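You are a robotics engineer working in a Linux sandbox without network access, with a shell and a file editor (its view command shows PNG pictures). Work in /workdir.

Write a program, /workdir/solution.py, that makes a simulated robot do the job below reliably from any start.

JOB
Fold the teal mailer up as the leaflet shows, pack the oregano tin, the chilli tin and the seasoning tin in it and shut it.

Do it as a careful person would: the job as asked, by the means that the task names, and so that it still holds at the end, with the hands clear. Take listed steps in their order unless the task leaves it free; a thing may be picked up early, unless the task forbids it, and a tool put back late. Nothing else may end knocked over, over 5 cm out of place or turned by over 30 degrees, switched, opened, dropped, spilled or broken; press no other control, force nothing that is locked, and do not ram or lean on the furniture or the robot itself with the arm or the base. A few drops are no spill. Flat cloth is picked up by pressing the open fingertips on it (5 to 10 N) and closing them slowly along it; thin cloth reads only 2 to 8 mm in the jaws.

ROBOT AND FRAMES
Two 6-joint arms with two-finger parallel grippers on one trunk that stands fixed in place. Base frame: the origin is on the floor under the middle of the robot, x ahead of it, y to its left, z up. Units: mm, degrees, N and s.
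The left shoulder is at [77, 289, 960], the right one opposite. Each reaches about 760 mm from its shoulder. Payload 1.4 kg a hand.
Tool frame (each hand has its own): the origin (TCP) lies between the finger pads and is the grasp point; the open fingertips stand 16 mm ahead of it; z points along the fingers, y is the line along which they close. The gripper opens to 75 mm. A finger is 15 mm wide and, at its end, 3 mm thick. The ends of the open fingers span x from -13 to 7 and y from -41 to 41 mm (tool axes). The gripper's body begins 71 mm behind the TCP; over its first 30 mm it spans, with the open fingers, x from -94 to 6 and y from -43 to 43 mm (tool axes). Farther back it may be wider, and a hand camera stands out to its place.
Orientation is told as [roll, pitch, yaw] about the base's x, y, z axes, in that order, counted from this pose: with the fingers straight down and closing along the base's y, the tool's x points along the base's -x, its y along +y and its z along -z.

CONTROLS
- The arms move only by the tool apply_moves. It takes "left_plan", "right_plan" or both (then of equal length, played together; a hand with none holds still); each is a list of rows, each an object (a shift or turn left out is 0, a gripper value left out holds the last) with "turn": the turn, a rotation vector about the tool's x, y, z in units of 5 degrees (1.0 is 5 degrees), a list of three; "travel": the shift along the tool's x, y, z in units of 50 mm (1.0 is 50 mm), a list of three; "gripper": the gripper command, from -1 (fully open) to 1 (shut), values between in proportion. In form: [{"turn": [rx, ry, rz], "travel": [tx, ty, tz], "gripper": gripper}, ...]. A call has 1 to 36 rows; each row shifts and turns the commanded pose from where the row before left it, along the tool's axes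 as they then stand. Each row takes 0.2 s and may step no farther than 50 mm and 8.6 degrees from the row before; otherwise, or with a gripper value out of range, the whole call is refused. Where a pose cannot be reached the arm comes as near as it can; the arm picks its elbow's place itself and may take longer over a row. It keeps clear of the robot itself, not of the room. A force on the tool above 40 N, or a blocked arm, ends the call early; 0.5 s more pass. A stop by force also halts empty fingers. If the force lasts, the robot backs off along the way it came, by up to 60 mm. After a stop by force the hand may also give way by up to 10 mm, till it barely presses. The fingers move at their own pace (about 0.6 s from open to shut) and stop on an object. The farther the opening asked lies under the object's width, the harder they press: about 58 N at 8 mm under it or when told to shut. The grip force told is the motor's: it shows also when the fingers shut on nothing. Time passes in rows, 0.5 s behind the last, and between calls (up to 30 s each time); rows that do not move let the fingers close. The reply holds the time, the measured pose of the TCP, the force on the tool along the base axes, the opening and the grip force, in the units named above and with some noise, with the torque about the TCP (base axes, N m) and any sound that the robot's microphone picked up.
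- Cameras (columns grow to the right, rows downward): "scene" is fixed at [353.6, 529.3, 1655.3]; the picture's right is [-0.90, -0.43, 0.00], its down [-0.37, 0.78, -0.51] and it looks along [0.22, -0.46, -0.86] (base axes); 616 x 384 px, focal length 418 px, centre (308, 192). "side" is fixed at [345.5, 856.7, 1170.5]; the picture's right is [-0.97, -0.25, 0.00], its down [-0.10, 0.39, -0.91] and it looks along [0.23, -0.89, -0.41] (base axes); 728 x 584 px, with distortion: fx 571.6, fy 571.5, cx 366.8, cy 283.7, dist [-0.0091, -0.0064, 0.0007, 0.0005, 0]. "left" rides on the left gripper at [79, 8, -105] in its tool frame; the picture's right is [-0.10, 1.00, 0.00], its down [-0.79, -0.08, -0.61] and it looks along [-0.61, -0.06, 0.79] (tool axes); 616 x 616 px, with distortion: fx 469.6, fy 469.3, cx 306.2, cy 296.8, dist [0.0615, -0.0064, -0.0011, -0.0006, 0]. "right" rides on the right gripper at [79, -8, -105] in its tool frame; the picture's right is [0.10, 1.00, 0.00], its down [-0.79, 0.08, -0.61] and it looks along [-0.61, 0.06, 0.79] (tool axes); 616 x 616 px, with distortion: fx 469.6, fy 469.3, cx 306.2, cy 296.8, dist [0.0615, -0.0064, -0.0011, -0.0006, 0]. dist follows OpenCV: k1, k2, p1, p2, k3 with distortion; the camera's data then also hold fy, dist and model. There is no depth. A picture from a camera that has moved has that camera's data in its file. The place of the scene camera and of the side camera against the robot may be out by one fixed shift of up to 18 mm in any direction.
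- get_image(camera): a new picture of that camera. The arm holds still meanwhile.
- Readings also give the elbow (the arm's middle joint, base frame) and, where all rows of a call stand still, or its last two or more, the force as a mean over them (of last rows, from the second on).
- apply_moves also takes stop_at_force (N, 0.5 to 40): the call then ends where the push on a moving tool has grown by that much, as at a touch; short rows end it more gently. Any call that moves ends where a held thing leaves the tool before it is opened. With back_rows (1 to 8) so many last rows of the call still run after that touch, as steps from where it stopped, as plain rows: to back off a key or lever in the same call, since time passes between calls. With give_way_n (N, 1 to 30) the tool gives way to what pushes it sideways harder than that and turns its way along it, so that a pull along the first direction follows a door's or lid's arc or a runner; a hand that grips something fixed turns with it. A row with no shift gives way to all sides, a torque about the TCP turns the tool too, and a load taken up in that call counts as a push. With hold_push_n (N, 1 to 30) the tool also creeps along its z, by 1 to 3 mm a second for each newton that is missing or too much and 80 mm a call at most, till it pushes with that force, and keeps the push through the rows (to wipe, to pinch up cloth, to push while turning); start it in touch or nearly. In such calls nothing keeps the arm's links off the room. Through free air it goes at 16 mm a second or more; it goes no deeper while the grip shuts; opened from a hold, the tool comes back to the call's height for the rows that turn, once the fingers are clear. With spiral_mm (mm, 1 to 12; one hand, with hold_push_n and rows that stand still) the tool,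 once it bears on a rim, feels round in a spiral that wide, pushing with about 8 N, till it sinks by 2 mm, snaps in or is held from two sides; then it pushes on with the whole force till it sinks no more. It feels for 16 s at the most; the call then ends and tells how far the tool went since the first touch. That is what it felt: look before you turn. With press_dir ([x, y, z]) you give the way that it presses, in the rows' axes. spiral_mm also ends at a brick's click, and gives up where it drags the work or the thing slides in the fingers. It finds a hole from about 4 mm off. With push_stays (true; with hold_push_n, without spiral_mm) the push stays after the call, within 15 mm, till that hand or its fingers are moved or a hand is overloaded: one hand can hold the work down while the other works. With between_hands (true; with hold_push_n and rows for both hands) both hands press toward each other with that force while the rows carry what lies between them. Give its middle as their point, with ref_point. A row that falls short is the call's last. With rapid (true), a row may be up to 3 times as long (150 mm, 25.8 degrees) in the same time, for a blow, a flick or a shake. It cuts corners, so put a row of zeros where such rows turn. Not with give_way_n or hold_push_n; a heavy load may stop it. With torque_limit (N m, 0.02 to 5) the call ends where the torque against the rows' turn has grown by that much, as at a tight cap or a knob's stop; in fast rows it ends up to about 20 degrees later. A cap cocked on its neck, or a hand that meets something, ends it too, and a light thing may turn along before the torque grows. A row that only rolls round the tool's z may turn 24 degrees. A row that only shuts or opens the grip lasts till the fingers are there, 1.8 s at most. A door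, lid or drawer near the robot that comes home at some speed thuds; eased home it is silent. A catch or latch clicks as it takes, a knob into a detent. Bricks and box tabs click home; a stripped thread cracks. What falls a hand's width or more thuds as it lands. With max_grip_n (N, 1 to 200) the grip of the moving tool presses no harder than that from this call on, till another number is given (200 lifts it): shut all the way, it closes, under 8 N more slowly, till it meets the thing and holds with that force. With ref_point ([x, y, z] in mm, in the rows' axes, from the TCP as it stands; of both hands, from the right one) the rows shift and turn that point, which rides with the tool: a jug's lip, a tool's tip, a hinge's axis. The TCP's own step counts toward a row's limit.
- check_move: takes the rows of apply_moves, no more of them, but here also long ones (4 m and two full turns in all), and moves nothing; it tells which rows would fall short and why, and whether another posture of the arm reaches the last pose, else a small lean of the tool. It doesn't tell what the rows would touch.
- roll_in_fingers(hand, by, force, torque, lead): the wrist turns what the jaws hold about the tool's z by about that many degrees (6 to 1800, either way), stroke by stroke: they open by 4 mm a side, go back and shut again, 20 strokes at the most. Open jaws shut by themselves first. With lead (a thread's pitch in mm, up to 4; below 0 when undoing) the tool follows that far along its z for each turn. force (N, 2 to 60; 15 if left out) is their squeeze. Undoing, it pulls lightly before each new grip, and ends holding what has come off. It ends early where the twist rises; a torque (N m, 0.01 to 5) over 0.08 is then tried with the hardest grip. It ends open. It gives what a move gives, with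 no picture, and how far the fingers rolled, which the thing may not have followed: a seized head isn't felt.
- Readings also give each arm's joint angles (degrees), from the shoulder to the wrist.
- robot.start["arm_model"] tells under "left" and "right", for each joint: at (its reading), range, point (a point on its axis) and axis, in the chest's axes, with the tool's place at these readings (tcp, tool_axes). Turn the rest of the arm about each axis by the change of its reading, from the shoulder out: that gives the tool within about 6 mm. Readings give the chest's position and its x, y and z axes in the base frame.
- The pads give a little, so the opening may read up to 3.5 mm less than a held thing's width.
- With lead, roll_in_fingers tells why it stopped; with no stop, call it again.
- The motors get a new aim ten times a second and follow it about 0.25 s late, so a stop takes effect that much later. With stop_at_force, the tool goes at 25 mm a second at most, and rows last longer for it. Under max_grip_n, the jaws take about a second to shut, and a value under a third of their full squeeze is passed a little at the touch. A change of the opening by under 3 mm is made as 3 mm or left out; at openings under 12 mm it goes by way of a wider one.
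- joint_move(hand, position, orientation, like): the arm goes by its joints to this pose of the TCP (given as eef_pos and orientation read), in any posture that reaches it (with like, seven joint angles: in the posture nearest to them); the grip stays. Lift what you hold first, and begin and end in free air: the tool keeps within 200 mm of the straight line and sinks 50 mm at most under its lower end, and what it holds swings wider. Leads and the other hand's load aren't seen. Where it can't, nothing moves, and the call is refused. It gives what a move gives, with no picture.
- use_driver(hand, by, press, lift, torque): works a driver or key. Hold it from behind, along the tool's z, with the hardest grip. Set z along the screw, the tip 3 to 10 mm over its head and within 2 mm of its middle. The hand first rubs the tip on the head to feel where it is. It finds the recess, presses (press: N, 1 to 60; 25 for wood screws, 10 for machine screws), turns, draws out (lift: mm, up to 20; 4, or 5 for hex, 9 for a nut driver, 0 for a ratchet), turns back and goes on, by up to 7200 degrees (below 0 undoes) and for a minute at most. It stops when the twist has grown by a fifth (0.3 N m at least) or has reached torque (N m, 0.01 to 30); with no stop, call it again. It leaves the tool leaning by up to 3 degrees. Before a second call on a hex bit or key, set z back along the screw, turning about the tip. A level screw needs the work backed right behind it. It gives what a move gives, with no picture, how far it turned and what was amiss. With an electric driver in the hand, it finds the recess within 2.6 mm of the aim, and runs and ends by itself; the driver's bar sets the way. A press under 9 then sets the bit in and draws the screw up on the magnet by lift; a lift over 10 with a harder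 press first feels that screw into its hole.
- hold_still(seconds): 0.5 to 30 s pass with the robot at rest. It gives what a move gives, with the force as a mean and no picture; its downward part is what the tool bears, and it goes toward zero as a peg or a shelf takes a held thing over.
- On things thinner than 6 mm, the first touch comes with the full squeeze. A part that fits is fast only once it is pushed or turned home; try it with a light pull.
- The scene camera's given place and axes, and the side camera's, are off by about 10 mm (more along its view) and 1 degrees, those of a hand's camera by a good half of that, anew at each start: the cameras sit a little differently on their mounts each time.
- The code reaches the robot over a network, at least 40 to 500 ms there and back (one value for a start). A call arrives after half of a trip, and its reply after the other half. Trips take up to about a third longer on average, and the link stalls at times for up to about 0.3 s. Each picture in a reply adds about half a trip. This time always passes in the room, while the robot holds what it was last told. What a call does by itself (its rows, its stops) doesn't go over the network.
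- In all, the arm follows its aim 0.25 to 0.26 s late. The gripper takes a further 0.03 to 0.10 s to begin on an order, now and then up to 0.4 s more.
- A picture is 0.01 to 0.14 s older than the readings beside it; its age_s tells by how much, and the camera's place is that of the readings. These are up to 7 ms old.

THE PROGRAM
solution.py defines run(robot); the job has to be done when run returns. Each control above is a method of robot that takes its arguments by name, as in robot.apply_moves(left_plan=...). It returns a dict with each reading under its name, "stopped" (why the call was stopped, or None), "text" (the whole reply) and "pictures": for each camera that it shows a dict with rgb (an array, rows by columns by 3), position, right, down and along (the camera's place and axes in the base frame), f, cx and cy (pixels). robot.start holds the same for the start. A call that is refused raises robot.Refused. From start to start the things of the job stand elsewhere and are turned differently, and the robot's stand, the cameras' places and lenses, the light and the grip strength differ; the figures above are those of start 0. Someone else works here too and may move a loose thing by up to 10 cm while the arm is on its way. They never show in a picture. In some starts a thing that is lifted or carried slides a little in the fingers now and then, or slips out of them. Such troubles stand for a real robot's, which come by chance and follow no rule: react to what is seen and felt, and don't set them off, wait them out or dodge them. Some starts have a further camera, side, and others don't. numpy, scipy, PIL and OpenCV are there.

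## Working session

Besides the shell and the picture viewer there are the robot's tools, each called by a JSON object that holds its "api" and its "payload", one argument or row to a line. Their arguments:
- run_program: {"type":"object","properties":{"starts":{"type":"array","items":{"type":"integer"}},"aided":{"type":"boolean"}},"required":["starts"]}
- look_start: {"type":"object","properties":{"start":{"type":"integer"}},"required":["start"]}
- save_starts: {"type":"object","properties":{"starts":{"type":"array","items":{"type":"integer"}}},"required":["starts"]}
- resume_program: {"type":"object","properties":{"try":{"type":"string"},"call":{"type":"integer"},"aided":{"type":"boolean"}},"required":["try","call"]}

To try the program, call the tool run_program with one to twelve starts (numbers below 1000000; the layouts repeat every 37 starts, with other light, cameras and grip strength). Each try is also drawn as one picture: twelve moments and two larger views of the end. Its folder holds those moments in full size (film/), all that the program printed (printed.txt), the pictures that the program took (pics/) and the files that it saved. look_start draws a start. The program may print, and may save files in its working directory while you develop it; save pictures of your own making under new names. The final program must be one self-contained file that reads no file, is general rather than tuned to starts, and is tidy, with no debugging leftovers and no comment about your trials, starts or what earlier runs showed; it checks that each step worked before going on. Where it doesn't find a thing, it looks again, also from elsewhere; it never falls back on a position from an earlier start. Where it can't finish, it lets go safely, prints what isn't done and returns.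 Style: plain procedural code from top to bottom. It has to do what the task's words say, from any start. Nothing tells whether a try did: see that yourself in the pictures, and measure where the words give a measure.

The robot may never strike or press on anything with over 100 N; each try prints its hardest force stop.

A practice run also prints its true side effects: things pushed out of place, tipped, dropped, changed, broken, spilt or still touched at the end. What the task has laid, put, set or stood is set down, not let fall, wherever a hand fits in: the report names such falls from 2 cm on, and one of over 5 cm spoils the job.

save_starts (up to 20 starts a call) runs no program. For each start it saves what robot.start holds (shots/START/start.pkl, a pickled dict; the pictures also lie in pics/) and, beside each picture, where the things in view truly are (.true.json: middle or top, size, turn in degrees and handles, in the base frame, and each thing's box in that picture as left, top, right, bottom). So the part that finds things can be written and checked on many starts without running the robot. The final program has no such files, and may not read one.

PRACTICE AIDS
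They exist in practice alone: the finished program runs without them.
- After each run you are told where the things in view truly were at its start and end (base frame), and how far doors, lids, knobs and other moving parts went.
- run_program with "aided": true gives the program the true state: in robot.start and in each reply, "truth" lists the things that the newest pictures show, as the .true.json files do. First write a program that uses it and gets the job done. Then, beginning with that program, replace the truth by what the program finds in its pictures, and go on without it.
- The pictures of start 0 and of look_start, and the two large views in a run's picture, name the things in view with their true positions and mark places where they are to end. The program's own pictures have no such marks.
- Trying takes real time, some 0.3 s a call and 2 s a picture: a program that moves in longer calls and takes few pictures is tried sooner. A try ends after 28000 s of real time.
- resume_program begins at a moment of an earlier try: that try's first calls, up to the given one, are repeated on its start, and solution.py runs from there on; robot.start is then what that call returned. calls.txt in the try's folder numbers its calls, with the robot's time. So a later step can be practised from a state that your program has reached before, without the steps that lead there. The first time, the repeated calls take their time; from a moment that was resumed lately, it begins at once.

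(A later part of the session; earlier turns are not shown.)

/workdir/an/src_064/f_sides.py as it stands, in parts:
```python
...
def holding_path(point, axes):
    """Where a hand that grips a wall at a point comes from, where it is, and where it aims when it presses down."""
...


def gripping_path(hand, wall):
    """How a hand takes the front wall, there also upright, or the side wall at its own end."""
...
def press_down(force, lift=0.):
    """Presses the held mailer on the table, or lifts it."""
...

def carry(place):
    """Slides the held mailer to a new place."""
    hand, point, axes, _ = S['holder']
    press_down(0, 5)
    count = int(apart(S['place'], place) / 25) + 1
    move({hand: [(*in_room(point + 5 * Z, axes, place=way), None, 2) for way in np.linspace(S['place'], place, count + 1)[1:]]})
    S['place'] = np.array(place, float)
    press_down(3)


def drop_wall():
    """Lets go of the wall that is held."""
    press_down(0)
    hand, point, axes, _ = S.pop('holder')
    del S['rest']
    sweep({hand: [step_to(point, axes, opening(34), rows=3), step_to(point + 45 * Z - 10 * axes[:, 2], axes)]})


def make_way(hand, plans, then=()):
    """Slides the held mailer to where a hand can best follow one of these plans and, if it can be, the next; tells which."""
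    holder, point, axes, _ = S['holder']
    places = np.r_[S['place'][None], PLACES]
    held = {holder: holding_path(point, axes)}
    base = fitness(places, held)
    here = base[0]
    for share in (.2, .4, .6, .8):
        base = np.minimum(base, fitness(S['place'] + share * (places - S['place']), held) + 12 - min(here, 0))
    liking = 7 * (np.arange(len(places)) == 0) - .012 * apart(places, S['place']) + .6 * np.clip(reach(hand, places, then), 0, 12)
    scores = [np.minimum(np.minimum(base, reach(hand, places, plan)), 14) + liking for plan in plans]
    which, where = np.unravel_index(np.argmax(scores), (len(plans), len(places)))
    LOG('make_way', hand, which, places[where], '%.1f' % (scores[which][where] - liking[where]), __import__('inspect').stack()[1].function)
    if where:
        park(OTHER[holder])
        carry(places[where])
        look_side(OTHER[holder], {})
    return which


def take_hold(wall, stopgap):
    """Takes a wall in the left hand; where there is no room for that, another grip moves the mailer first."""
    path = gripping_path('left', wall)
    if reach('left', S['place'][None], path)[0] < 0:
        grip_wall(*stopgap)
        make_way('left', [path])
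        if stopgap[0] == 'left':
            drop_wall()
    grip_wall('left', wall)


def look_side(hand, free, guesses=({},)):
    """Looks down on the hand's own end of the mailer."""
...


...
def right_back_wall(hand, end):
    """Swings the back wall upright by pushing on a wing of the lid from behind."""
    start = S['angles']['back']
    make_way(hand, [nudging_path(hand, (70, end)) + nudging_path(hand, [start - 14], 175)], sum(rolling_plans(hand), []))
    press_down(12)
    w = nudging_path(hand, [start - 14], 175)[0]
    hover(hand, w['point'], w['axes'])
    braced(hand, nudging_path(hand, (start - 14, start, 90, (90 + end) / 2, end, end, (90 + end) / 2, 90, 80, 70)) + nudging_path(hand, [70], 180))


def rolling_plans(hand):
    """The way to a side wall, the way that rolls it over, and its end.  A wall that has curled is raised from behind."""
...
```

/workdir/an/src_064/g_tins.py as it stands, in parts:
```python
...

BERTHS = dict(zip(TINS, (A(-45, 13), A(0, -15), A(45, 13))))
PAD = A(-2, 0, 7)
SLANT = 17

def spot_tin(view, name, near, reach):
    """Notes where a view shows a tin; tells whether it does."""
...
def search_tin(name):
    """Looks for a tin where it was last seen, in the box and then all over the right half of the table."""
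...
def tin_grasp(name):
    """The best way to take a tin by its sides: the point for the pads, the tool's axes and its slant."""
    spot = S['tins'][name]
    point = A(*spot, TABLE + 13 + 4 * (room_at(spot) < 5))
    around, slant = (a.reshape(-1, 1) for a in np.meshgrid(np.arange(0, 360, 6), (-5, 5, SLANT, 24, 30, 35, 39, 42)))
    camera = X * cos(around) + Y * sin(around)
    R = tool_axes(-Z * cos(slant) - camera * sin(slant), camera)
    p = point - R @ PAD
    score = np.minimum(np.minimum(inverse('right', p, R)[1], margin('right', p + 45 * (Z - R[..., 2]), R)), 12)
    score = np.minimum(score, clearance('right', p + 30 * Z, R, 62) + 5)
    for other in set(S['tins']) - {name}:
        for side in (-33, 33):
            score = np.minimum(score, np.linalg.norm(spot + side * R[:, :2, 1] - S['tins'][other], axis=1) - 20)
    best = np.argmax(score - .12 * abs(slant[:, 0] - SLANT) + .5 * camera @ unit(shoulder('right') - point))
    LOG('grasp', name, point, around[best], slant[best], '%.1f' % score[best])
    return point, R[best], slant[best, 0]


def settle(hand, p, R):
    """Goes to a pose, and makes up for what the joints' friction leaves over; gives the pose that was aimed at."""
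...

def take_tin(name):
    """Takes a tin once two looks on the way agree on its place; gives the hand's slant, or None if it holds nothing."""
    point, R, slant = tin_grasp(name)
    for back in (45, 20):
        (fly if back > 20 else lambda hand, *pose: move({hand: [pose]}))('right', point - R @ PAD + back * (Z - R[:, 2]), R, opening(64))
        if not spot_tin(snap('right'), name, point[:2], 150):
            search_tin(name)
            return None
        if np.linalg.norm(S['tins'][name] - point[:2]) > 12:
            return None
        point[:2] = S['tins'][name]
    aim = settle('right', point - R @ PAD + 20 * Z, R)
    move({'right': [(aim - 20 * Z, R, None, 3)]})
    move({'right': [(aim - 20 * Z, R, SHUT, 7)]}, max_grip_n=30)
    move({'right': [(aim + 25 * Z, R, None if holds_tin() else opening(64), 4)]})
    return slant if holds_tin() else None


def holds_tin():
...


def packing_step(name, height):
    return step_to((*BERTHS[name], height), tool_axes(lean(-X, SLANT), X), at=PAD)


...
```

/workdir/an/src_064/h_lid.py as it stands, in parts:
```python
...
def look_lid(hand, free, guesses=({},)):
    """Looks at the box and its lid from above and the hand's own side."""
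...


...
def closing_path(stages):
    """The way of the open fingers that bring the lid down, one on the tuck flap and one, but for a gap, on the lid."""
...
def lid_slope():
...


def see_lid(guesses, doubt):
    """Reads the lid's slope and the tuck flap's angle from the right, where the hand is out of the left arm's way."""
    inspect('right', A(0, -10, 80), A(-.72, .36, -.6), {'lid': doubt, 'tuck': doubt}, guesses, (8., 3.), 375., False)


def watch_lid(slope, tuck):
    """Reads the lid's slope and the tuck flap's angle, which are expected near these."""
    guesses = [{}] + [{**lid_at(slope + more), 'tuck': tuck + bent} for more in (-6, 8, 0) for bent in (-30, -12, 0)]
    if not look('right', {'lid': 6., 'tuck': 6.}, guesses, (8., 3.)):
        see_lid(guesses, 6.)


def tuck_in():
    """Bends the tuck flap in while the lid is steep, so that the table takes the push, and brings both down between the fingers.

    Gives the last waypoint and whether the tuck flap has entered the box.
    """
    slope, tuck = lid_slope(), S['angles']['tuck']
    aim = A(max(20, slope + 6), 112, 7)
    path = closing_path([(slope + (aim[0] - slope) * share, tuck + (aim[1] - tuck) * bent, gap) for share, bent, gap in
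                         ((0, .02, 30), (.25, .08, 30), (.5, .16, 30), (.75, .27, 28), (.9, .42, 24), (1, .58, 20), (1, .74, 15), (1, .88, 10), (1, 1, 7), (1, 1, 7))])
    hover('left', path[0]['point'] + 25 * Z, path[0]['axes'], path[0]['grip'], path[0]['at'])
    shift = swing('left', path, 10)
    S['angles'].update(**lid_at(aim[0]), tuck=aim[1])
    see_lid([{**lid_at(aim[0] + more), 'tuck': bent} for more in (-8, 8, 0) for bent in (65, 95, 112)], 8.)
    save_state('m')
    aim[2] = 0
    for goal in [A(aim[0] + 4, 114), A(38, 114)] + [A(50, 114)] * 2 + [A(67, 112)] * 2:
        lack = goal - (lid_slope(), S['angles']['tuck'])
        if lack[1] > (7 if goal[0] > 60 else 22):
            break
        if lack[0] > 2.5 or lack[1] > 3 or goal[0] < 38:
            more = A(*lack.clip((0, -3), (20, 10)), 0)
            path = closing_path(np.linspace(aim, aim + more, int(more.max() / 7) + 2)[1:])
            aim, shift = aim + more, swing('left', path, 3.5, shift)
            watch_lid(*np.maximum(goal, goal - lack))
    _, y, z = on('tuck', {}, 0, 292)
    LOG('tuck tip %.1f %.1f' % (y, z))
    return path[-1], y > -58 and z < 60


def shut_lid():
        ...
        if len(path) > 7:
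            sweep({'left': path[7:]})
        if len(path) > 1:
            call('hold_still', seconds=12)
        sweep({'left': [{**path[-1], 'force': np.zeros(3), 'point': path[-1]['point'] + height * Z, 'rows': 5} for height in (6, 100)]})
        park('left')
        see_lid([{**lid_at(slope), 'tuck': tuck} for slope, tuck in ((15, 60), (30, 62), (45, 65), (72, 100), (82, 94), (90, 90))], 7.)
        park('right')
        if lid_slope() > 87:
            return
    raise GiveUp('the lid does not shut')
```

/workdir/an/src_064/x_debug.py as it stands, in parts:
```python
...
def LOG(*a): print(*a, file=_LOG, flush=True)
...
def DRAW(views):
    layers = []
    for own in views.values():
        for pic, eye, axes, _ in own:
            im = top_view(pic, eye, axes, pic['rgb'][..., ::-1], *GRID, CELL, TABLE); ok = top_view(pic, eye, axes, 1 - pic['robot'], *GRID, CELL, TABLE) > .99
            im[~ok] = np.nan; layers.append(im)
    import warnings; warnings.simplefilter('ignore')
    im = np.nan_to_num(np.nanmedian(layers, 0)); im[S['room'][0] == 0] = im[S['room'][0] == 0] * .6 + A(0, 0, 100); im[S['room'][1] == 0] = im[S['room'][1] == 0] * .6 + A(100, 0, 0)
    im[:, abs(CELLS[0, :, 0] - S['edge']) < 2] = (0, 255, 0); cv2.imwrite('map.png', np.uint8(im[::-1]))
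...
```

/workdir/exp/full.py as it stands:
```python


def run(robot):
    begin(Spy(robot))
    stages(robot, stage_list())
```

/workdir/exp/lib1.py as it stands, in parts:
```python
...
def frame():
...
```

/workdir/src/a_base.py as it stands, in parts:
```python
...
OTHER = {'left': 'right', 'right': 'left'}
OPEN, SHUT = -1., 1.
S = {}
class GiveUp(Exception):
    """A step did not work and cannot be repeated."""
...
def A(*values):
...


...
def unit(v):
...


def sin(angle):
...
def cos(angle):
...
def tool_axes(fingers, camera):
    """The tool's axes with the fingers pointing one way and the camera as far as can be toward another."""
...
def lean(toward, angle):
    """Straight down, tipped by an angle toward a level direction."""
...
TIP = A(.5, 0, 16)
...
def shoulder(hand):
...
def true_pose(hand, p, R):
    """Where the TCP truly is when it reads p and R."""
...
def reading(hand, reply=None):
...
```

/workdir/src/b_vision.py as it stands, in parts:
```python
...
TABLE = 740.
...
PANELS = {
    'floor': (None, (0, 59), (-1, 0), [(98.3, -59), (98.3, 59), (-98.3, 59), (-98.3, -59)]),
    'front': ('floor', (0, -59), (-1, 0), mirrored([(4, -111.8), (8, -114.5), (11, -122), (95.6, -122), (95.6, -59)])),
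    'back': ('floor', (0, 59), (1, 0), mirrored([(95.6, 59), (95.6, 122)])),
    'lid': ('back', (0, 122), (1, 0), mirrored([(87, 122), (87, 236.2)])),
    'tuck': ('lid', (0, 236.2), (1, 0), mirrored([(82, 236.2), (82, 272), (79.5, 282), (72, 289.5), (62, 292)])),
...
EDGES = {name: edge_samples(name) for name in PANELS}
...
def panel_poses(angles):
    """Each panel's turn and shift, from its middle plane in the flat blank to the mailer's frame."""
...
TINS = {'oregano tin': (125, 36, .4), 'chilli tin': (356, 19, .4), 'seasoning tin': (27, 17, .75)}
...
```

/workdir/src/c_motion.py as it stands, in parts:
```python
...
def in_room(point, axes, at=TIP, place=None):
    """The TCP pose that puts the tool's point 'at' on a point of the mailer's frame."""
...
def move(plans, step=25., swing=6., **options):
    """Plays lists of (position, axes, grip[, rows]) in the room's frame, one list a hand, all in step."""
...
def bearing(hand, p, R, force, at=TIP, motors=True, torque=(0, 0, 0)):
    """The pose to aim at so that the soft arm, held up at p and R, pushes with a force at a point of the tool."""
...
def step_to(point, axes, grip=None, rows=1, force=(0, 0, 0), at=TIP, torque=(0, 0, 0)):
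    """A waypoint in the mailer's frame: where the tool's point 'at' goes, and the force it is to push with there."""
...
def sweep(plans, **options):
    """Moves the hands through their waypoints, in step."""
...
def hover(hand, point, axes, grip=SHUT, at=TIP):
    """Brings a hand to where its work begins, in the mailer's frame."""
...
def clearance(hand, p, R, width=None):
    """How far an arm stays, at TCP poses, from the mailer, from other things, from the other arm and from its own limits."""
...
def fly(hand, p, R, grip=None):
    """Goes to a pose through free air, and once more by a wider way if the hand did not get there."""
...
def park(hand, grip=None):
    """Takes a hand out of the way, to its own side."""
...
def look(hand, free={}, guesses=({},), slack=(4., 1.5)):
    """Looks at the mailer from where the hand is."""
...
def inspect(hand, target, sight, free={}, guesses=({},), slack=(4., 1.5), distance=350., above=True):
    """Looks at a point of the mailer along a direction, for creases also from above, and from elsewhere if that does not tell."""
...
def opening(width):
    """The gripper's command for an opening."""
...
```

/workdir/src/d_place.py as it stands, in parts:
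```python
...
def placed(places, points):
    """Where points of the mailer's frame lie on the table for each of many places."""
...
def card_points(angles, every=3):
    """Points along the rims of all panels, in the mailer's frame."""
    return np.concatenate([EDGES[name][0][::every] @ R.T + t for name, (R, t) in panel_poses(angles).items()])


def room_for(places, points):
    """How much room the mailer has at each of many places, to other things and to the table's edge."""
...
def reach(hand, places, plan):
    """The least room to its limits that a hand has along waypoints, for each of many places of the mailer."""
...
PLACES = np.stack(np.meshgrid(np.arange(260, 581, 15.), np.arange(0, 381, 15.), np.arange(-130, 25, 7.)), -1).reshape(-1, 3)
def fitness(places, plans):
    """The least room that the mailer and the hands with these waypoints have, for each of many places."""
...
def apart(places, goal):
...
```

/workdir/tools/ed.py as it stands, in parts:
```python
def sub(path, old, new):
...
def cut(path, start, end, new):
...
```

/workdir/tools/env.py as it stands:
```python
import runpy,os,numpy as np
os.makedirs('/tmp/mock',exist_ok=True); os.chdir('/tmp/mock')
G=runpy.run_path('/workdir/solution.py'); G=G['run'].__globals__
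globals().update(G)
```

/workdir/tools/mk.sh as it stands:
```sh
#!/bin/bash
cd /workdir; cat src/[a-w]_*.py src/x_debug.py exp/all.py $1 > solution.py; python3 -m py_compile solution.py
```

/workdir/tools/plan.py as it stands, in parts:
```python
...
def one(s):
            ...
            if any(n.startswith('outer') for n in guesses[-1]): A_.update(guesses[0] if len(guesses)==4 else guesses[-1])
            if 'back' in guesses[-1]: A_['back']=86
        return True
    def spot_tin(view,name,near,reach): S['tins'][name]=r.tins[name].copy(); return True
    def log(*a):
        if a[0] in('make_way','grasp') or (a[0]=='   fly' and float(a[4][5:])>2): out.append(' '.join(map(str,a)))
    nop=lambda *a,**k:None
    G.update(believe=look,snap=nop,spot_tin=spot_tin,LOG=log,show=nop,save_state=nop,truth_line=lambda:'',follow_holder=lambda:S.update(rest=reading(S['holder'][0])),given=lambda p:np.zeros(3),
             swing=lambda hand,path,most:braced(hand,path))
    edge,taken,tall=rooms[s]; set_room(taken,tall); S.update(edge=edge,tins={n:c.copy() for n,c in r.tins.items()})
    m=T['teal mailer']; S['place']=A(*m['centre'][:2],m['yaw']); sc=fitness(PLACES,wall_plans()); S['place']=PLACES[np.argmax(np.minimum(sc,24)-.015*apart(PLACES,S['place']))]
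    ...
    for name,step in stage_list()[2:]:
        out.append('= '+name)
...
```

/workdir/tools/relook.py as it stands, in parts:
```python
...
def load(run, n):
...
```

```bash
cd /workdir; cat > /tmp/e5.py <<'EOF'
exec(open('/workdir/tools/ed.py').read())
sub('src/g_tins.py', "(A(-45, 13), A(0, -15), A(45, 13))", "(A(-46, 16), A(46, 16), A(0, -14))")
sub('src/g_tins.py', "SLANT = 17", "SLANT = 31")
sub('src/g_tins.py', "(-5, 5, SLANT, 24, 30, 35, 39, 42)", "(10, 17, 24, SLANT, 35, 39, 42)")
sub('src/g_tins.py', '''the point for the pads, the tool's axes and its slant."""''', '''the point for the pads, the tool's axes, its slant and the room that it has."""''')
sub('src/g_tins.py', "    return point, R[best], slant[best, 0]\n", "    return point, R[best], slant[best, 0], score[best]\n")
sub('src/g_tins.py', '''def take_tin(name):
    """Takes a tin once two looks on the way agree on its place; gives the hand's slant, or None if it holds nothing."""
    point, R, slant = tin_grasp(name)
''', '''def draw_tin(name):
    """Draws a tin toward the right shoulder with the fingertips on its top, the hand stretched out on its side."""
    top = A(*S['tins'][name], TABLE + 22)
    out = unit((top - shoulder('right')) * (1, 1, 0))
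    R = max((tool_axes(lean(out, 54), side * np.cross(Z, out)) for side in (1, -1)), key=lambda R: clearance('right', top + 10 * Z - R @ TIP, R))
    pose = lambda drawn, height, press: bearing('right', top - drawn * out + height * Z - R @ TIP, R, -press * (Z + .5 * out * (drawn > 0)))
    fly('right', *pose(0, 45, 0), SHUT)
    move({'right': [(*pose(*stage), SHUT, 5) for stage in ((0, 4, 0), (0, 0, 5), (32, 0, 5), (32, 6, 0), (32, 60, 0))]})
    search_tin(name)


def take_tin(name):
    """Takes a tin once two looks on the way agree on its place; gives the hand's slant, or None if it holds nothing."""
    point, R, slant, room = tin_grasp(name)
    if room < 2 and np.linalg.norm(point - shoulder('right')) > 650:
        return draw_tin(name)
''')
cut('src/g_tins.py', "def packing_step(name, height):", None, '''def packing_step(name, height, slant=SLANT):
    """The held tin over its berth, with the hand leaning away from the lid."""
    return step_to((*BERTHS[name], height), tool_axes(lean(Y, slant), -Y), at=PAD)


def look_in(name):
    """Looks down into the box at a tin's berth; gives the view."""
    return inspect('right', A(*BERTHS[name], 20), A(-.15, .3, -.95), {'lid': 5.}, slack=(8., 3.), above=False)


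def put_tin(name, slant):
    """Sets the held tin down on the floor of the box; it is let go only when it has got there."""
    for _ in range(4):
        own = np.clip(slant, SLANT - 4, SLANT + 3)
        tilt, w = abs(slant - own), packing_step(name, 105, own)
        hover('right', w['point'], w['axes'], None, PAD)
        if not holds_tin():
            return
        p, R = in_room((*BERTHS[name], 7 + 23.5 * sin(tilt) + 9 * cos(tilt)), w['axes'], PAD)
        aim = settle('right', p + 24 * Z, R) - 24 * Z
        above = lambda: true_pose('right', *reading('right'))[0][2] - p[2]
        if above() < 34:
            move({'right': [(*bearing('right', aim, R, -2 * Z), None, 5)]})
        LOG('   above %.1f' % above())
        if above() < 9:
            move({'right': [(aim, R, opening(57), 5)]})
        sweep({'right': [w]})
        if not holds_tin():
            return
        look_in(name)
    raise GiveUp('the %s does not go into the box' % name)


def packed(name, slack):
    """Whether a tin lies near enough to its berth."""
    return np.linalg.norm(S['tins'][name] - placed(S['place'], BERTHS[name][None])[0]) < slack


def pack():
    """Packs the three tins, one after the other."""
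    park('left')
    if 'holder' in S:
        make_way('right', [[packing_step(name, height) for name in TINS for height in (16, 105)]], {'left': gripping_path('left', 'side')})
        drop_wall()
    look_lid('right', {})
    for name in TINS:
        if name not in S['tins']:
            search_tin(name)
        for attempt in range(9):
            if packed(name, 8 + attempt):
                break
            slant = take_tin(name)
            if slant is not None:
                put_tin(name, slant)
                if not spot_tin(look_in(name), name, S['place'][:2], 150):
                    search_tin(name)
        else:
            raise GiveUp('the %s cannot be packed' % name)
    move({'right': [(*true_pose('right', *S['aim']['right']), None)]}, max_grip_n=200)
''')
sub('src/f_sides.py', "def make_way(hand, plans, then=()):", "def make_way(hand, plans, then={}):")
sub('src/f_sides.py', "and, if it can be, the next; tells which.", "and, if it can be, what comes then; tells which.")
sub('src/f_sides.py', ".6 * np.clip(reach(hand, places, then), 0, 12)", "sum(.6 * reach(h, places, plan).clip(0, 12) for h, plan in then.items())")
sub('src/f_sides.py', "175)], sum(rolling_plans(hand), []))", "175)], {hand: sum(rolling_plans(hand), [])})")
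sub('src/h_lid.py', "    if not look('right', {'lid': 6.", "    if 'right' not in S['idle'] or not look('right', {'lid': 6.")
sub('src/h_lid.py', "(8., 3.), 375., False)", "(8., 3.), 395., False)")
sub('src/h_lid.py', "lid_slope() > 87", "lid_slope() > 82")
sub('src/h_lid.py', """    aim = A(max(20, slope + 6), 112, 7)
    path = closing_path([(slope + (aim[0] - slope) * share, tuck""", """    aim = A(np.clip(slope + 6, 20, 24), 112, 7)
    path = closing_path([(slope + (aim[0] - slope) * (share if slope < aim[0] else bent ** 3), tuck""")
EOF
python3 /tmp/e5.py; grep -n "look " runs/064_start11/log.txt | tail -9 | cut -c1-140;  grep -n "look " runs/064_start19/log.txt | tail -9 | cut -c1-140; grep -h "look " runs/064_start1[467]/log.txt | grep "lid=9[0-2] " | cut -c1-100
```

```text
791:#615 look 162/206 m168 [2.4 1.7 0.1] sd [2.1 1.9 0.4] lid=24(0.4) tuck=115(1.6) | M[390  45 741] y-73 t0 back=91 beL~90 beR=90 feL~90 fe
798:#619 look 136/164 m145 [0.1 0.1 0. ] sd [2.1 1.9 0.4] lid=38(0.5) tuck=112(1.7) | M[390  45 741] y-73 t0 back=91 beL~90 beR~90 feL~90 fe
803:#622 look 108/157 m129 [ 0.2 -0.1  0. ] sd [2.1 1.8 0.4] lid=52(0.6) tuck=113(2.5) | M[390  45 741] y-73 t0 back=91 beL~90 beR~90 feL~90
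810:#626 look 85/114 m114 [ 0.9 -1.1  1.3] sd [2.2 2.2 0.5] lid=76(1.4) tuck=113(3.9) | M[390  45 741] y-73 t0 back=91 beL~90 beR~90 feL~90 
819:#633 look 113/163 m132 [-3.2 -6.4 -0.8] sd [2.  1.6 0.4] lid=87(0.8) tuck=89(0.7) | M[382  47 741] y-73 t0 back=91 beL~90 beR=90 feL~90 
828:#641 look 121/177 m179 [-0.6 -0.2  0.1] sd [1.9 1.6 0.4] lid=86(0.7) tuck=87(0.7) | M[383  47 741] y-73 t0 back=91 beL~90 beR=90 feL~90 
837:#649 look 128/178 m182 [-0.1  0.1  0.1] sd [1.9 1.6 0.3] lid=86(0.8) tuck=87(0.7) | M[383  47 741] y-73 t0 back=91 beL~90 beR=90 feL~90 
846:#657 look 131/179 m177 [-0.1  0.  -0. ] sd [1.9 1.6 0.3] lid=86(0.8) tuck=87(0.6) | M[383  47 741] y-73 t0 back=91 beL~90 beR=90 feL~90 
855:#665 look 136/195 m184 [0.4 0.4 0. ] sd [1.9 1.6 0.3] lid=86(0.8) tuck=87(0.6) | M[383  47 741] y-73 t0 back=91 beL~90 beR=90 feL~90 feR
817:#636 look 162/196 m282 [-0.3  0.2  0.1] sd [1.9 1.5 0.3] lid=38(0.4) tuck=111(1.3) | M[388  59 741] y-75 t0 back=91 beL~90 beR~90 feL~90
822:#639 look 115/156 m249 [-2.1 -2.1  0.2] sd [1.9 1.6 0.3] lid=45(0.5) tuck=102(3.5) | M[385  60 741] y-75 t0 back=91 beL~90 beR~90 feL~90
827:#642 look 92/123 m248 [-3.4 -2.  -0.3] sd [1.9 1.8 0.3] lid=50(0.6) tuck=112(1.3) | M[382  64 741] y-75 t0 back=91 beL~90 beR~90 feL~90 
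834:#646 look 92/132 m231 [-3.  -0.   0.6] sd [1.9 1.9 0.4] lid=74(1.0) tuck=115(1.8) | M[383  67 741] y-75 t0 back=91 beL~90 beR~90 feL~90 
843:#653 look 125/204 m289 [-5.1 -6.4 -0.7] sd [1.8 1.5 0.3] lid=87(0.7) tuck=87(0.7) | M[373  70 741] y-76 t0 back=91 beL~90 beR=90 feL~90 
852:#661 look 141/211 m296 [-1.1 -0.1 -0.1] sd [2.  1.5 0.3] lid=87(0.8) tuck=90(7.0) | M[373  70 741] y-76 t0 back=91 beL~90 beR=90 feL~90 
861:#669 look 153/212 m278 [ 0.2 -0.2 -0.1] sd [2.  1.5 0.3] lid=86(0.9) tuck=94(7.0) | M[374  70 741] y-76 t0 back=91 beL~90 beR=90 feL~90 
870:#677 look 159/215 m279 [ 0.1  0.4 -0. ] sd [2.  1.5 0.3] lid=86(0.9) tuck=94(7.0) | M[374  69 741] y-76 t0 back=91 beL~90 beR=90 feL~90 
879:#685 look 146/205 m270 [ 0.7 -0.2  0.2] sd [2.  1.5 0.3] lid=86(1.0) tuck=94(7.0) | M[374  69 741] y-76 t0 back=91 beL~90 beR=90 feL~90 
#631 look 80/146 m232 [-7.6 -6.5 -1.4] sd [1.9 1.5 0.4] lid=89(0.9) tuck=94(7.0) | M[382  57 741] y-
#633 look 109/181 m232 [-6.2 -4.5 -1.5] sd [1.9 1.5 0.3] lid=89(0.8) tuck=94(7.0) | M[382  57 741] y
#641 look 104/170 m256 [-2.4 -2.5  0.3] sd [1.9 1.6 0.4] lid=88(0.9) tuck=94(7.0) | M[382  57 741] y
#649 look 107/170 m270 [ 0.2  0.1 -0.2] sd [1.9 1.5 0.4] lid=89(0.8) tuck=90(7.0) | M[382  57 741] y
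#657 look 106/167 m255 [-0.6 -0.4  0.1] sd [1.9 1.5 0.4] lid=88(0.9) tuck=100(7.0) | M[382  57 741] 
#665 look 105/170 m264 [0.3 0.9 0.1] sd [1.9 1.5 0.4] lid=88(0.9) tuck=94(6.9) | M[382  57 741] y-71
#680 look 116/175 m212 [-7.4 -9.8 -0.9] sd [2.  1.5 0.4] lid=88(0.8) tuck=89(5.9) | M[370  57 741] y
#688 look 131/189 m252 [-0.9 -0.9  0.2] sd [1.9 1.5 0.4] lid=87(0.9) tuck=94(7.0) | M[370  57 741] y
#696 look 122/189 m253 [ 0.4 -0.7 -0.1] sd [1.9 1.5 0.4] lid=87(0.9) tuck=94(7.0) | M[370  57 741] y
#704 look 111/185 m256 [ 0.1 -0.2 -0.1] sd [1.9 1.5 0.4] lid=87(0.9) tuck=94(7.0) | M[370  57 741] y
#712 look 112/186 m257 [0.4 0.1 0. ] sd [1.9 1.5 0.4] lid=87(0.9) tuck=94(7.0) | M[370  57 741] y-76
#690 look 120/176 m146 [-2.8 -9.6 -0.7] sd [1.9 1.4 0.3] lid=86(0.8) tuck=88(0.9) | M[388  71 741] y
#698 look 139/183 m211 [ 1.1 -0.2 -0. ] sd [1.9 1.3 0.3] lid=86(0.7) tuck=86(1.1) | M[389  70 741] y
#706 look 130/173 m210 [-0.9 -0.1  0.1] sd [1.9 1.4 0.3] lid=86(0.8) tuck=94(7.0) | M[389  70 741] y
#714 look 138/183 m215 [0.2 0.3 0. ] sd [1.9 1.3 0.3] lid=86(0.7) tuck=86(1.1) | M[389  70 741] y-68
#722 look 131/175 m203 [ 0.  -0.1  0. ] sd [1.9 1.3 0.3] lid=86(0.8) tuck=94(7.0) | M[389  70 741] y
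```

```bash
cd /workdir; tools/mk.sh exp/full.py; ls runs/064_start20 | grep -v "fit_\|look_\|state_"; ls runs/064_start20/film | head -30; ls runs | tail -3; sed -i 's/swing=lambda hand,path,most:braced(hand,path))/swing=lambda hand,path,most,shift=0:braced(hand,path))/' tools/plan.py; (OMP_NUM_THREADS=1 python3 tools/plan.py 22 26 10 13 > /tmp/plan1.txt 2>&1 &)
```

```text
calls.txt
film
film.png
log.txt
map.png
pics
printed.txt
solution.py
trace.pkl
00_0s.png
01_55s.png
02_94s.png
03_160s.png
04_277s.png
05_403s.png
06_640s.png
07_833s.png
08_1029s.png
09_1273s.png
10_1489s.png
11_1671s.png
064_start18
064_start19
064_start20
```

```bash
cd /workdir; python3 - <<'EOF'
import cv2,numpy as np
d='runs/064_start20/film/'
ims=[cv2.imread(d+f) for f in ('00_0s.png','10_1489s.png','11_1671s.png')]
print(ims[0].shape)
cv2.imwrite('view/a.png',np.hstack([cv2.resize(i,None,fx=500/i.shape[1],fy=500/i.shape[1],interpolation=cv2.INTER_AREA) for i in ims]))
EOF
```

```text
(400, 640, 3)
```

View /workdir/view/a.png

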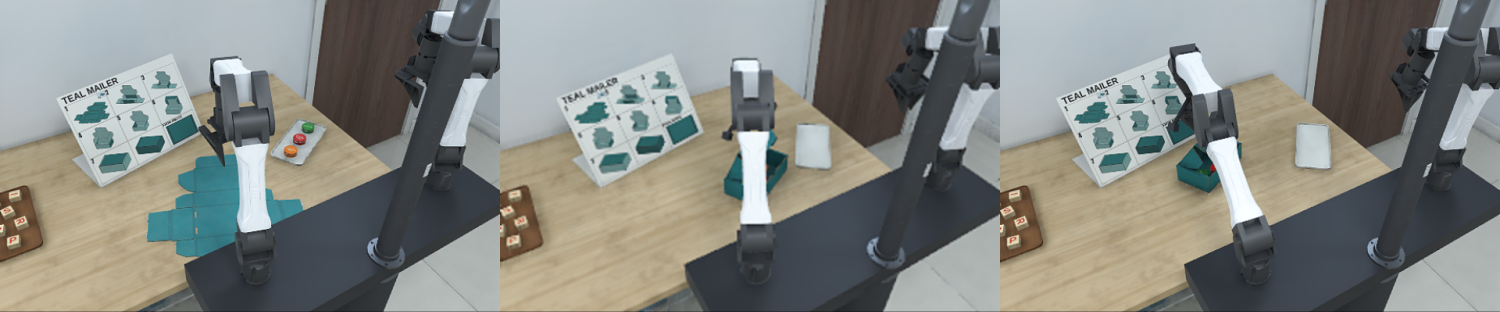

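```bash
cd /workdir; python3 - <<'EOF'
import cv2,numpy as np,glob
d='runs/064_start20/film/'
ims=[cv2.imread(f)[110:300,200:480] for f in sorted(glob.glob(d+'*'))[3:11]]
m=cv2.imread('runs/064_start20/map.png'); m=cv2.resize(m,(380,380))
cv2.imwrite('view/a.png',np.hstack([np.vstack([np.hstack(ims[:4]),np.hstack(ims[4:])]),m]))
EOF
grep -n "tin\|make_way\|grasp" runs/064_start20/log.txt | cut -c1-150
```

```text
48:oregano tin [ 563. -225.] 0.74 [566.0, -230.0, 753.0]
49:chilli tin [ 521. -158.] 0.81 [525.0, -164.0, 753.0]
50:seasoning tin [478. -93.] 0.67 [485.0, -97.0, 753.0]
218:make_way left 0 [455. 165. -11.] 14.0 take_hold
235:make_way right 1 [410. 195. -74.] 14.0 fold_ear
236:   fly right size 45 lack 0 ends [19.6  5.5] ['park', 'make_way', 'fold_ear']
271:make_way right 1 [410. 180. -95.] 14.0 fold_ear
309:make_way right 0 [380. 165. -95.] 14.0 lift_side
335:make_way right 0 [383.  164.3 -94.1] 14.0 right_back_wall
342:make_way right 0 [382.7 164.3 -94.3] 14.0 roll_side
392:make_way right 0 [410. 165. -95.] 14.0 grip_wall
407:make_way left 0 [408.4 164.3 -95.6] 14.0 fold_ear
435:make_way left 0 [407.3 163.7 -95.1] 9.1 fold_ear
466:make_way left 0 [410. 135. -81.] 14.0 lift_side
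492:make_way left 0 [407.4 134.5 -81.1] 14.0 roll_side
537:make_way right 0 [380.  45. -74.] 14.0 pack
550:grasp oregano tin [ 563. -225.  757.] [186] [17] 12.0
553:#424 tin oregano tin [ 541. -235.] 0.78 true [545.0, -239.0, 753.0]
554:grasp oregano tin [ 541. -235.  757.] [186] [17] 12.0
556:#426 tin oregano tin [ 541. -235.] 0.81 true [545.0, -239.0, 753.0]
558:#428 tin oregano tin [ 541. -235.] 0.81 true [545.0, -239.0, 753.0]
566:   fly right size 45 lack 0 ends [32.4 29.9] ['hover', 'put_tin', 'pack']
574:#443 tin oregano tin [379.8 100.7] 0.78 true [382.0, 101.0, 752.0]
575:grasp chilli tin [ 521. -158.  757.] [198] [17] 12.0
576:   fly right size 45 lack 0 ends [24.3 62.7] ['take_tin', 'pack', 'stages']
578:#445 tin chilli tin [ 479. -190.] 0.49 true [483.0, -192.0, 753.0]
579:grasp chilli tin [ 479. -190.  757.] [192] [17] 12.0
581:#447 tin chilli tin [ 479. -188.] 0.84 true [483.0, -192.0, 753.0]
583:#449 tin chilli tin [ 478. -189.] 0.85 true [483.0, -192.0, 753.0]
589:   fly right size 45 lack 0 ends [29.4 38.7] ['hover', 'put_tin', 'pack']
597:#462 tin chilli tin [361.   47.6] 0.79 true [365.0, 46.0, 752.0]
598:grasp seasoning tin [478. -93. 757.] [258] [30] 12.0
599:   fly right size 45 lack 0 ends [36.2 51.4] ['take_tin', 'pack', 'stages']
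601:#464 tin seasoning tin [ 418. -144.] 0.34 true [420.0, -146.0, 753.0]
602:grasp seasoning tin [ 418. -144.  753.] [204] [17] 12.0
604:#466 tin seasoning tin [ 417. -143.] 0.75 true [420.0, -146.0, 753.0]
606:#468 tin seasoning tin [ 416. -142.] 0.70 true [420.0, -146.0, 753.0]
612:   fly right size 45 lack 0 ends [25.3 29.9] ['hover', 'put_tin', 'pack']
619:#480 tin seasoning tin [403.7   8.5] 0.56 true [409.0, 7.0, 752.0]
632:make_way left 0 [425.  75. -74.] 14.0 take_hold
640:make_way left 0 [419.   74.2 -73.4] 12.2 grip_wall
651:make_way right 1 [425.  75. -95.] 14.0 crease_flap
666:make_way right 0 [425.7  76.9 -94. ] 14.0 fold_wing
703:make_way right 0 [425.9  78.1 -94.1] 14.0 grip_wall
714:make_way left 1 [425.  75. -74.] 14.0 crease_flap
729:make_way left 0 [421.4  74.2 -74.1] 14.0 fold_wing
767:make_way left 1 [425.  75. -60.] 14.0 crease_flap
785:make_way left 0 [421.7  76.4 -59.5] 11.0 shut_lid
```

View /workdir/view/a.png

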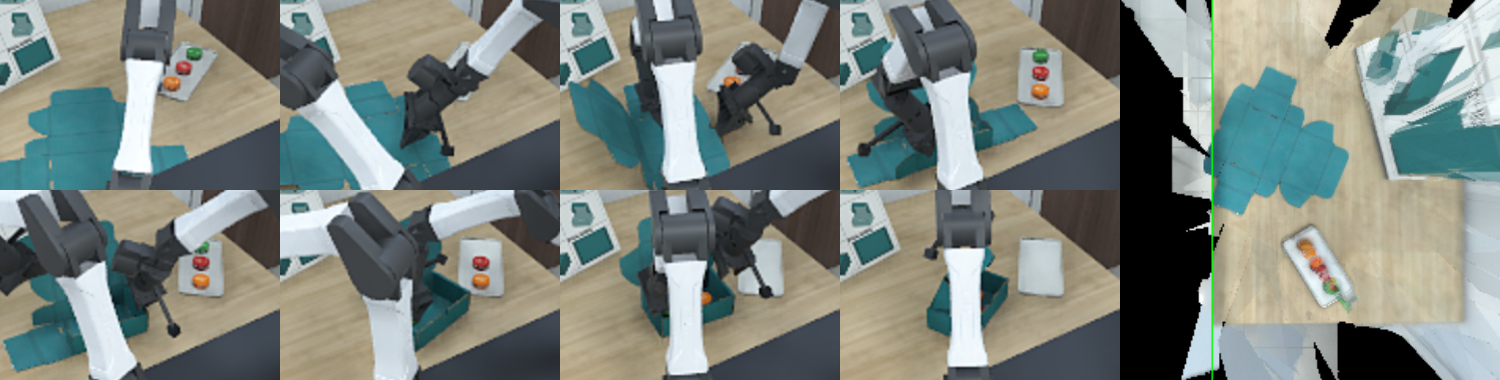

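```bash
cd /workdir; sed -i "s/S\['room'\]\[0\] == 0/S['room'][0] < 0/g; s/S\['room'\]\[1\] == 0/S['room'][1] < 0/g" src/x_debug.py; cat > tools/maps.py <<'EOF'
"""usage: maps.py RUN... -- room maps"""
import cv2,numpy as np,pickle,sys
ims=[]
for r in sys.argv[1:]:
    d='/workdir/runs/%s/'%r; s=pickle.load(open(d+'state_bearings.pkl','rb')); m=cv2.imread(d+'map.png')
    m=cv2.resize(m,None,fx=2,fy=2)
    for k,c in ((0,(0,0,255)),(1,(255,0,0))):
        cs,_=cv2.findContours(cv2.resize(np.uint8(s['room'][k][::-1]<0),None,fx=2,fy=2),cv2.RETR_LIST,cv2.CHAIN_APPROX_NONE); cv2.drawContours(m,cs,-1,c,1)
    cv2.putText(m,r,(62,470),0,.5,(0,255,255),1); ims.append(m[40:,60:360])
while len(ims)>5 and len(ims)%5: ims.append(0*ims[0])
cv2.imwrite('/workdir/view/a.png',np.vstack([np.hstack(ims[i:i+5]) for i in range(0,len(ims),5)]))
EOF
python3 tools/maps.py 064_start{20,15,17,14,19}; grep -h "^oregano\|^chilli\|^seasoning\| tin " runs/064_start1[57]/log.txt | cut -c1-100 | awk '{k=$2$3$4; if(!(k in s)||$1!~/#/){print}; s[k]=1}'; grep -n "^OK\|^at\|^goal\|^push" runs/064_start20/log.txt | cut -c1-100 | head -16; sed -n 218,234p runs/064_start20/log.txt | cut -c1-130
```

```text
oregano tin [ 488. -130.] 0.85 [488.0, -137.0, 753.0]
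chilli tin [ 477. -207.] 0.83 [477.0, -214.0, 753.0]
seasoning tin [ 467. -285.] 0.48 [466.0, -291.0, 753.0]
oregano tin [ 496. -228.] 0.63 [514.0, -235.0, 753.0]
chilli tin [ 522. -156.] 0.84 [541.0, -162.0, 753.0]
seasoning tin [550. -81.] 0.72 [569.0, -89.0, 753.0]
grasp oregano tin [ 496. -228.  757.] [192] [17] 12.0
#433 tin oregano tin [ 494. -249.] 0.68 true [509.0, -255.0, 753.0]
grasp oregano tin [ 494. -249.  757.] [186] [17] 12.0
grasp chilli tin [ 522. -156.  757.] [198] [17] 12.0
#454 tin chilli tin [ 514. -174.] 0.85 true [530.0, -179.0, 753.0]
grasp chilli tin [ 514. -174.  757.] [198] [17] 12.0
grasp seasoning tin [550. -81. 757.] [204] [17] 12.0
#474 tin seasoning tin [534. -97.] 0.78 true [551.0, -104.0, 753.0]
grasp seasoning tin [534. -97. 757.] [210] [17] 12.0
grasp seasoning tin [392.6   3.9 753. ] [252] [17] 12.0
grasp seasoning tin [400.6   5.9 753. ] [270] [17] 12.0
grasp seasoning tin [375.6   2.9 753. ] [156] [17] 11.5
51:OK bearings #72 154s wait 126 cpu 22
54:goal [380. 150. -11.] best 14.7 edge 190.0
57:at [ 321.9  234.4 -112.2] -132.0
58:push left [140.5 191.8] [1. 0.] -1 [359.5 275.5 -77.6] 11
63:at [334.5 288.4 -84.4] -141.8
64:push left [-229.5   45.9] [-1.  0.] 1 [325.8 245.3 -76.1] 4
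69:at [332.8 249.3 -78.1] -124.8
70:push left [221.8 -53.9] [ 0. -1.] -1 [404.6 231.5 -45.3] 11
75:at [373.1 252.5 -59.5] -115.9
76:push left [221.8 -53.9] [ 0. -1.] -1 [425.3 252.3 -36.5] 8
81:at [411.9 263.3 -41.2] -102.8
82:push left [-108.9  221.4] [-0.3  0.9] 1 [378.2 158.9  -9.9] 11
88:at [394.4 157.9 -17.6] -9.8
89:push left [ 82.  259.2] [1. 0.] 1 [381.7 153.2 -11.2] 3
94:at [387.3 156.9 -12.7] 12.2
95:OK layout #98 122s wait 228 cpu 39
make_way left 0 [455. 165. -11.] 14.0 take_hold
#179 t471 R[  39.4 -562.2  181.7] F[2. 1. 1.] w0.0 | M[392 159 741] y-13 t0 back=71 beL=-10 beR~-10 feL=-10 feR=-10 front=89 lid=-
#180 t473 L[-30.4 -59.9  40.5] F[ 0.  0. -2.] w2.5 | M[392 159 742] y-13 t0 back=71 beL=-10 beR~-10 feL=-10 feR=-10 front=89 lid=-
#181 t475 L[ 33.1 -39.5  45.2] F[-4.  1.  1.] w2.5 | M[456 164 744] y-11 t3 back=71 beL=-10 beR~-10 feL=-10 feR=-10 front=87 lid=-
#182 t477 L[-31.1 -60.9  39.4] F[-3.  1.  3.] w2.5 | M[458 164 742] y-11 t0 back=71 beL=-10 beR~-10 feL=-10 feR=-10 front=90 lid=-
   fly right size 45 lack 0 ends [ 5.5 41.4] ['survey', 'inspect', 'look_side']
#183 t486 R[  96.2 -150.5  231.3] F[-11.  -2.  -1.] w0.0 | M[458 163 742] y-11 t0 back=71 beL=-10 beR~-10 feL=-10 feR=-10 front=90
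#185 t490 R[  92.4 -155.2  246.1] F[ 6.  2. -0.] w0.0 | M[458 163 742] y-11 t0 back=71 beL=-10 beR~-10 feL=-10 feR=-10 front=90 li
#186 look 296/346 m618 [-1.1  0.6  0.4] sd [1.3 1.1 0.2] back=71(1.0) lid=-16(3.0) | M[458 163 742] y-11 t0 back=71 beL=-10 beR~-1
#187 t492 L[-28.9 -60.1  40.3] F[-2.  1.  0.] w2.5 | M[458 163 742] y-11 t0 back=71 beL=-10 beR~-10 feL=-10 feR=-10 front=89 lid=-
#188 t494 L[-29.7 -59.8  90.9] F[-1.  1. -2.] w33.5 | M[458 163 741] y-11 t0 back=71 beL=-10 beR~-10 feL=-10 feR=-10 front=86 lid=
#189 t497 L[-61.9 -60.1  98.3] F[ 5. -2.  0.] w39.5 | M[458 163 741] y-11 t0 back=71 beL=-10 beR~-10 feL=-10 feR=-10 front=86 lid=
#190 look 75/90 m126 [ 0.3 -0.2 -0. ] sd [1.5 1.5 0.4]  | M[458 163 741] y-11 t0 back=71 beL=-10 beR~-10 feL=-10 feR=-10 front=86 
#191 t501 L[-61.7 -59.9  39.7] F[-0.  0.  0.] w2.5 | M[458 162 742] y-11 t0 back=71 beL=-10 beR~-10 feL=-10 feR=-10 front=90 lid=-
OK gripF #191 96s wait 617 cpu 81
STATE gripF call 191
===== earsR
```

View /workdir/view/a.png

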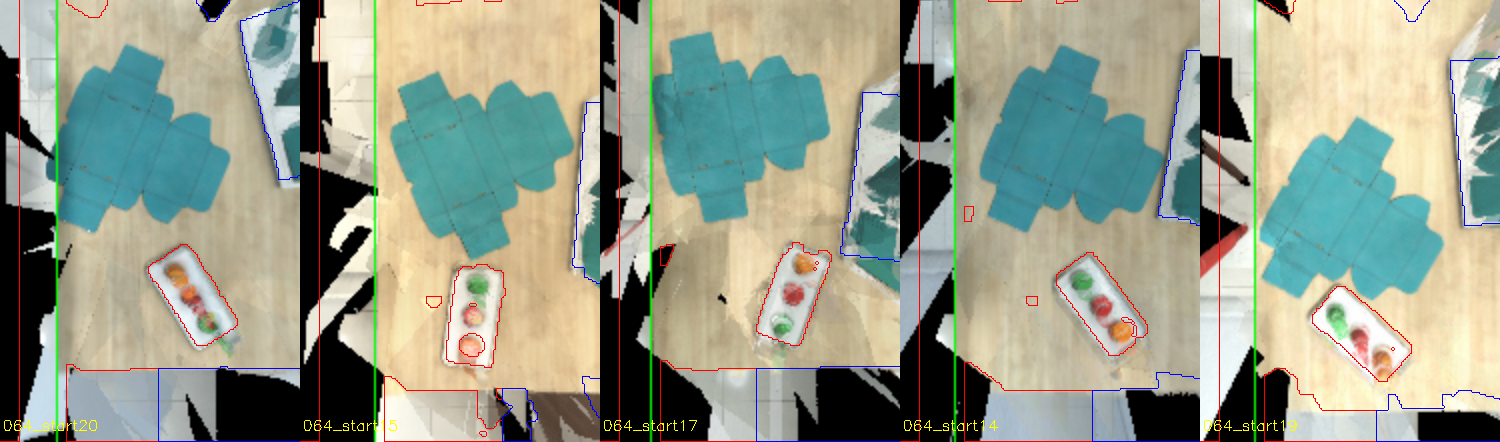

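```bash
cd /workdir; cat /tmp/plan1.txt | grep -v '^=' | grep -v "fold_ear\|roll_side\|lift_side" | cut -c1-150; cat > /tmp/e6.py <<'EOF'
exec(open('/workdir/tools/ed.py').read())
sub('src/d_place.py', '''    """Points along the rims of all panels, in the mailer's frame."""
    return np.concatenate([EDGES[name][0][::every] @ R.T + t for name, (R, t) in panel_poses(angles).items()])''',
'''    """The corners of all panels and points along their rims, in the mailer's frame."""
    return np.concatenate([np.r_[PANELS[name][3], EDGES[name][0][::every, :2]] @ R.T[:2] + t for name, (R, t) in panel_poses(angles).items()])''')
cut('src/f_sides.py', "def carry(place):", "def drop_wall", '''def carry(way):
    """Slides the held mailer along a way."""
    hand, point, axes, _ = S['holder']
    press_down(0, 5)
    move({hand: [(*in_room(point + 5 * Z, axes, place=place), None) for place in way]}, step=12., swing=4.)
    S['place'] = way[-1]
    press_down(3)


''')
cut('src/f_sides.py', "def make_way(hand", "def take_hold", '''def carrying_ways(places, grip):
    """For each of many places, the best of a straight and some bowed ways there, and the room on it for the mailer and its holder."""
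    shares, rim = np.linspace(0, 1, 15)[:, None], card_points(S['angles'])
    bows = np.array([(0, 0, 0), (0, 40, 0), (-40, 0, 0), (-50, 50, 0), (30, 60, 0)])[:, None, None]
    ways = S['place'] + shares * (places - S['place'])[:, None] + bows * sin(180 * shares)
    rooms = (room.reshape(ways.shape[:3]) for room in (room_for(ways, rim) + 4, reach(S['holder'][0], ways.reshape(-1, 3), grip) + 10))
    least = np.min([room.min(-1) - np.minimum(room[..., 0] - 14, 0) for room in rooms], 0).clip(None, 14)
    return ways[least.argmax(0), np.arange(len(places))], least.max(0)


def make_way(hand, plans, then={}):
    """Slides the held mailer to where a hand can best follow one of these plans and, if it can be, what comes then; tells which."""
    holder, point, axes, _ = S['holder']
    places, grip = np.r_[S['place'][None], PLACES], holding_path(point, axes)
    base = fitness(places, {holder: grip}).clip(None, 14)
    rooms = np.array([np.minimum(base, reach(hand, places, plan)) for plan in plans])
    liking = 7 * (np.arange(len(places)) == 0) - .012 * apart(places, S['place'])
    liking += sum(.6 * reach(next_hand, places, plan).clip(0, 12) for next_hand, plan in then.items())
    few = np.argsort(-rooms.max(0) - liking)[:250]
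    ways, room = carrying_ways(places[few], grip)
    best = np.argmax(np.minimum(rooms.max(0)[few], room) + liking[few])
    LOG('make_way', hand, rooms[:, few[best]].argmax(), places[few[best]], '%.1f way %.1f' % (rooms[:, few[best]].max(), room[best]), (ways[best][7] - (ways[best][0] + ways[best][-1]) / 2)[:2].round(), __import__('inspect').stack()[1].function)
    if few[best]:
        park(OTHER[holder])
        carry(ways[best])
        look_side(OTHER[holder], {})
    return rooms[:, few[best]].argmax()


''')
EOF
python3 /tmp/e6.py; tools/mk.sh exp/full.py
```

```text
(no output)
```

```bash
cd /workdir; cat > /tmp/e7.py <<'EOF'
exec(open('/workdir/tools/ed.py').read())
sub('src/f_sides.py', """    rooms = (room.reshape(ways.shape[:3]) for room in (room_for(ways, rim) + 4, reach(S['holder'][0], ways.reshape(-1, 3), grip) + 10))
    least = np.min([room.min(-1) - np.minimum(room[..., 0] - 14, 0) for room in rooms], 0).clip(None, 14)
""", """    rooms = np.array([[room_for(bowed, rim) + 4 for bowed in ways], reach(S['holder'][0], ways.reshape(-1, 3), grip).reshape(ways.shape[:3]) + 10])
    least = (rooms.min(-1) - np.minimum(rooms[..., 0] - 14, 0)).min(0).clip(None, 14)
""")
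sub('tools/plan.py', "if a[0] in('make_way','grasp')", "if a[0] in('make_way','grasp')")
EOF
python3 /tmp/e7.py; tools/mk.sh exp/full.py; sleep 100; cat /tmp/plan1.txt | grep -v '^=' | grep -v "fold_ear\|roll_side\|lift_side" | cut -c1-150; free -m
```

```text
               total        used        free      shared  buff/cache   available
Mem:            3984         572        3156          13         493        3412
Swap:              0           0           0
```

```bash
cd /workdir; grep -h -B1 "^OK gripF" runs/0[4-6]*/log.txt | grep -o "w[0-9.]* " | sort | uniq -c; grep -h -B3 "^OK gripR \|^OK gripL" runs/0[4-6]*/log.txt | grep -o " w[0-9]\.[0-9]* " | sort | uniq -c; cat /tmp/plan1.txt | grep -v '^=' | grep -v "fold_ear\|roll_side\|lift_side" | cut -c1-150; ps aux | grep plan.py | head -3
```

```text
      7 w2.4 
      5 w2.5 
      7 w2.6 
      1  w2.2 
      6  w2.4 
      4  w2.5 
      6  w2.6 
      2  w8.4 
     10  w8.6 
     12  w8.7 
     11  w8.8 
      1  w8.9 
      1  w9.0 
```

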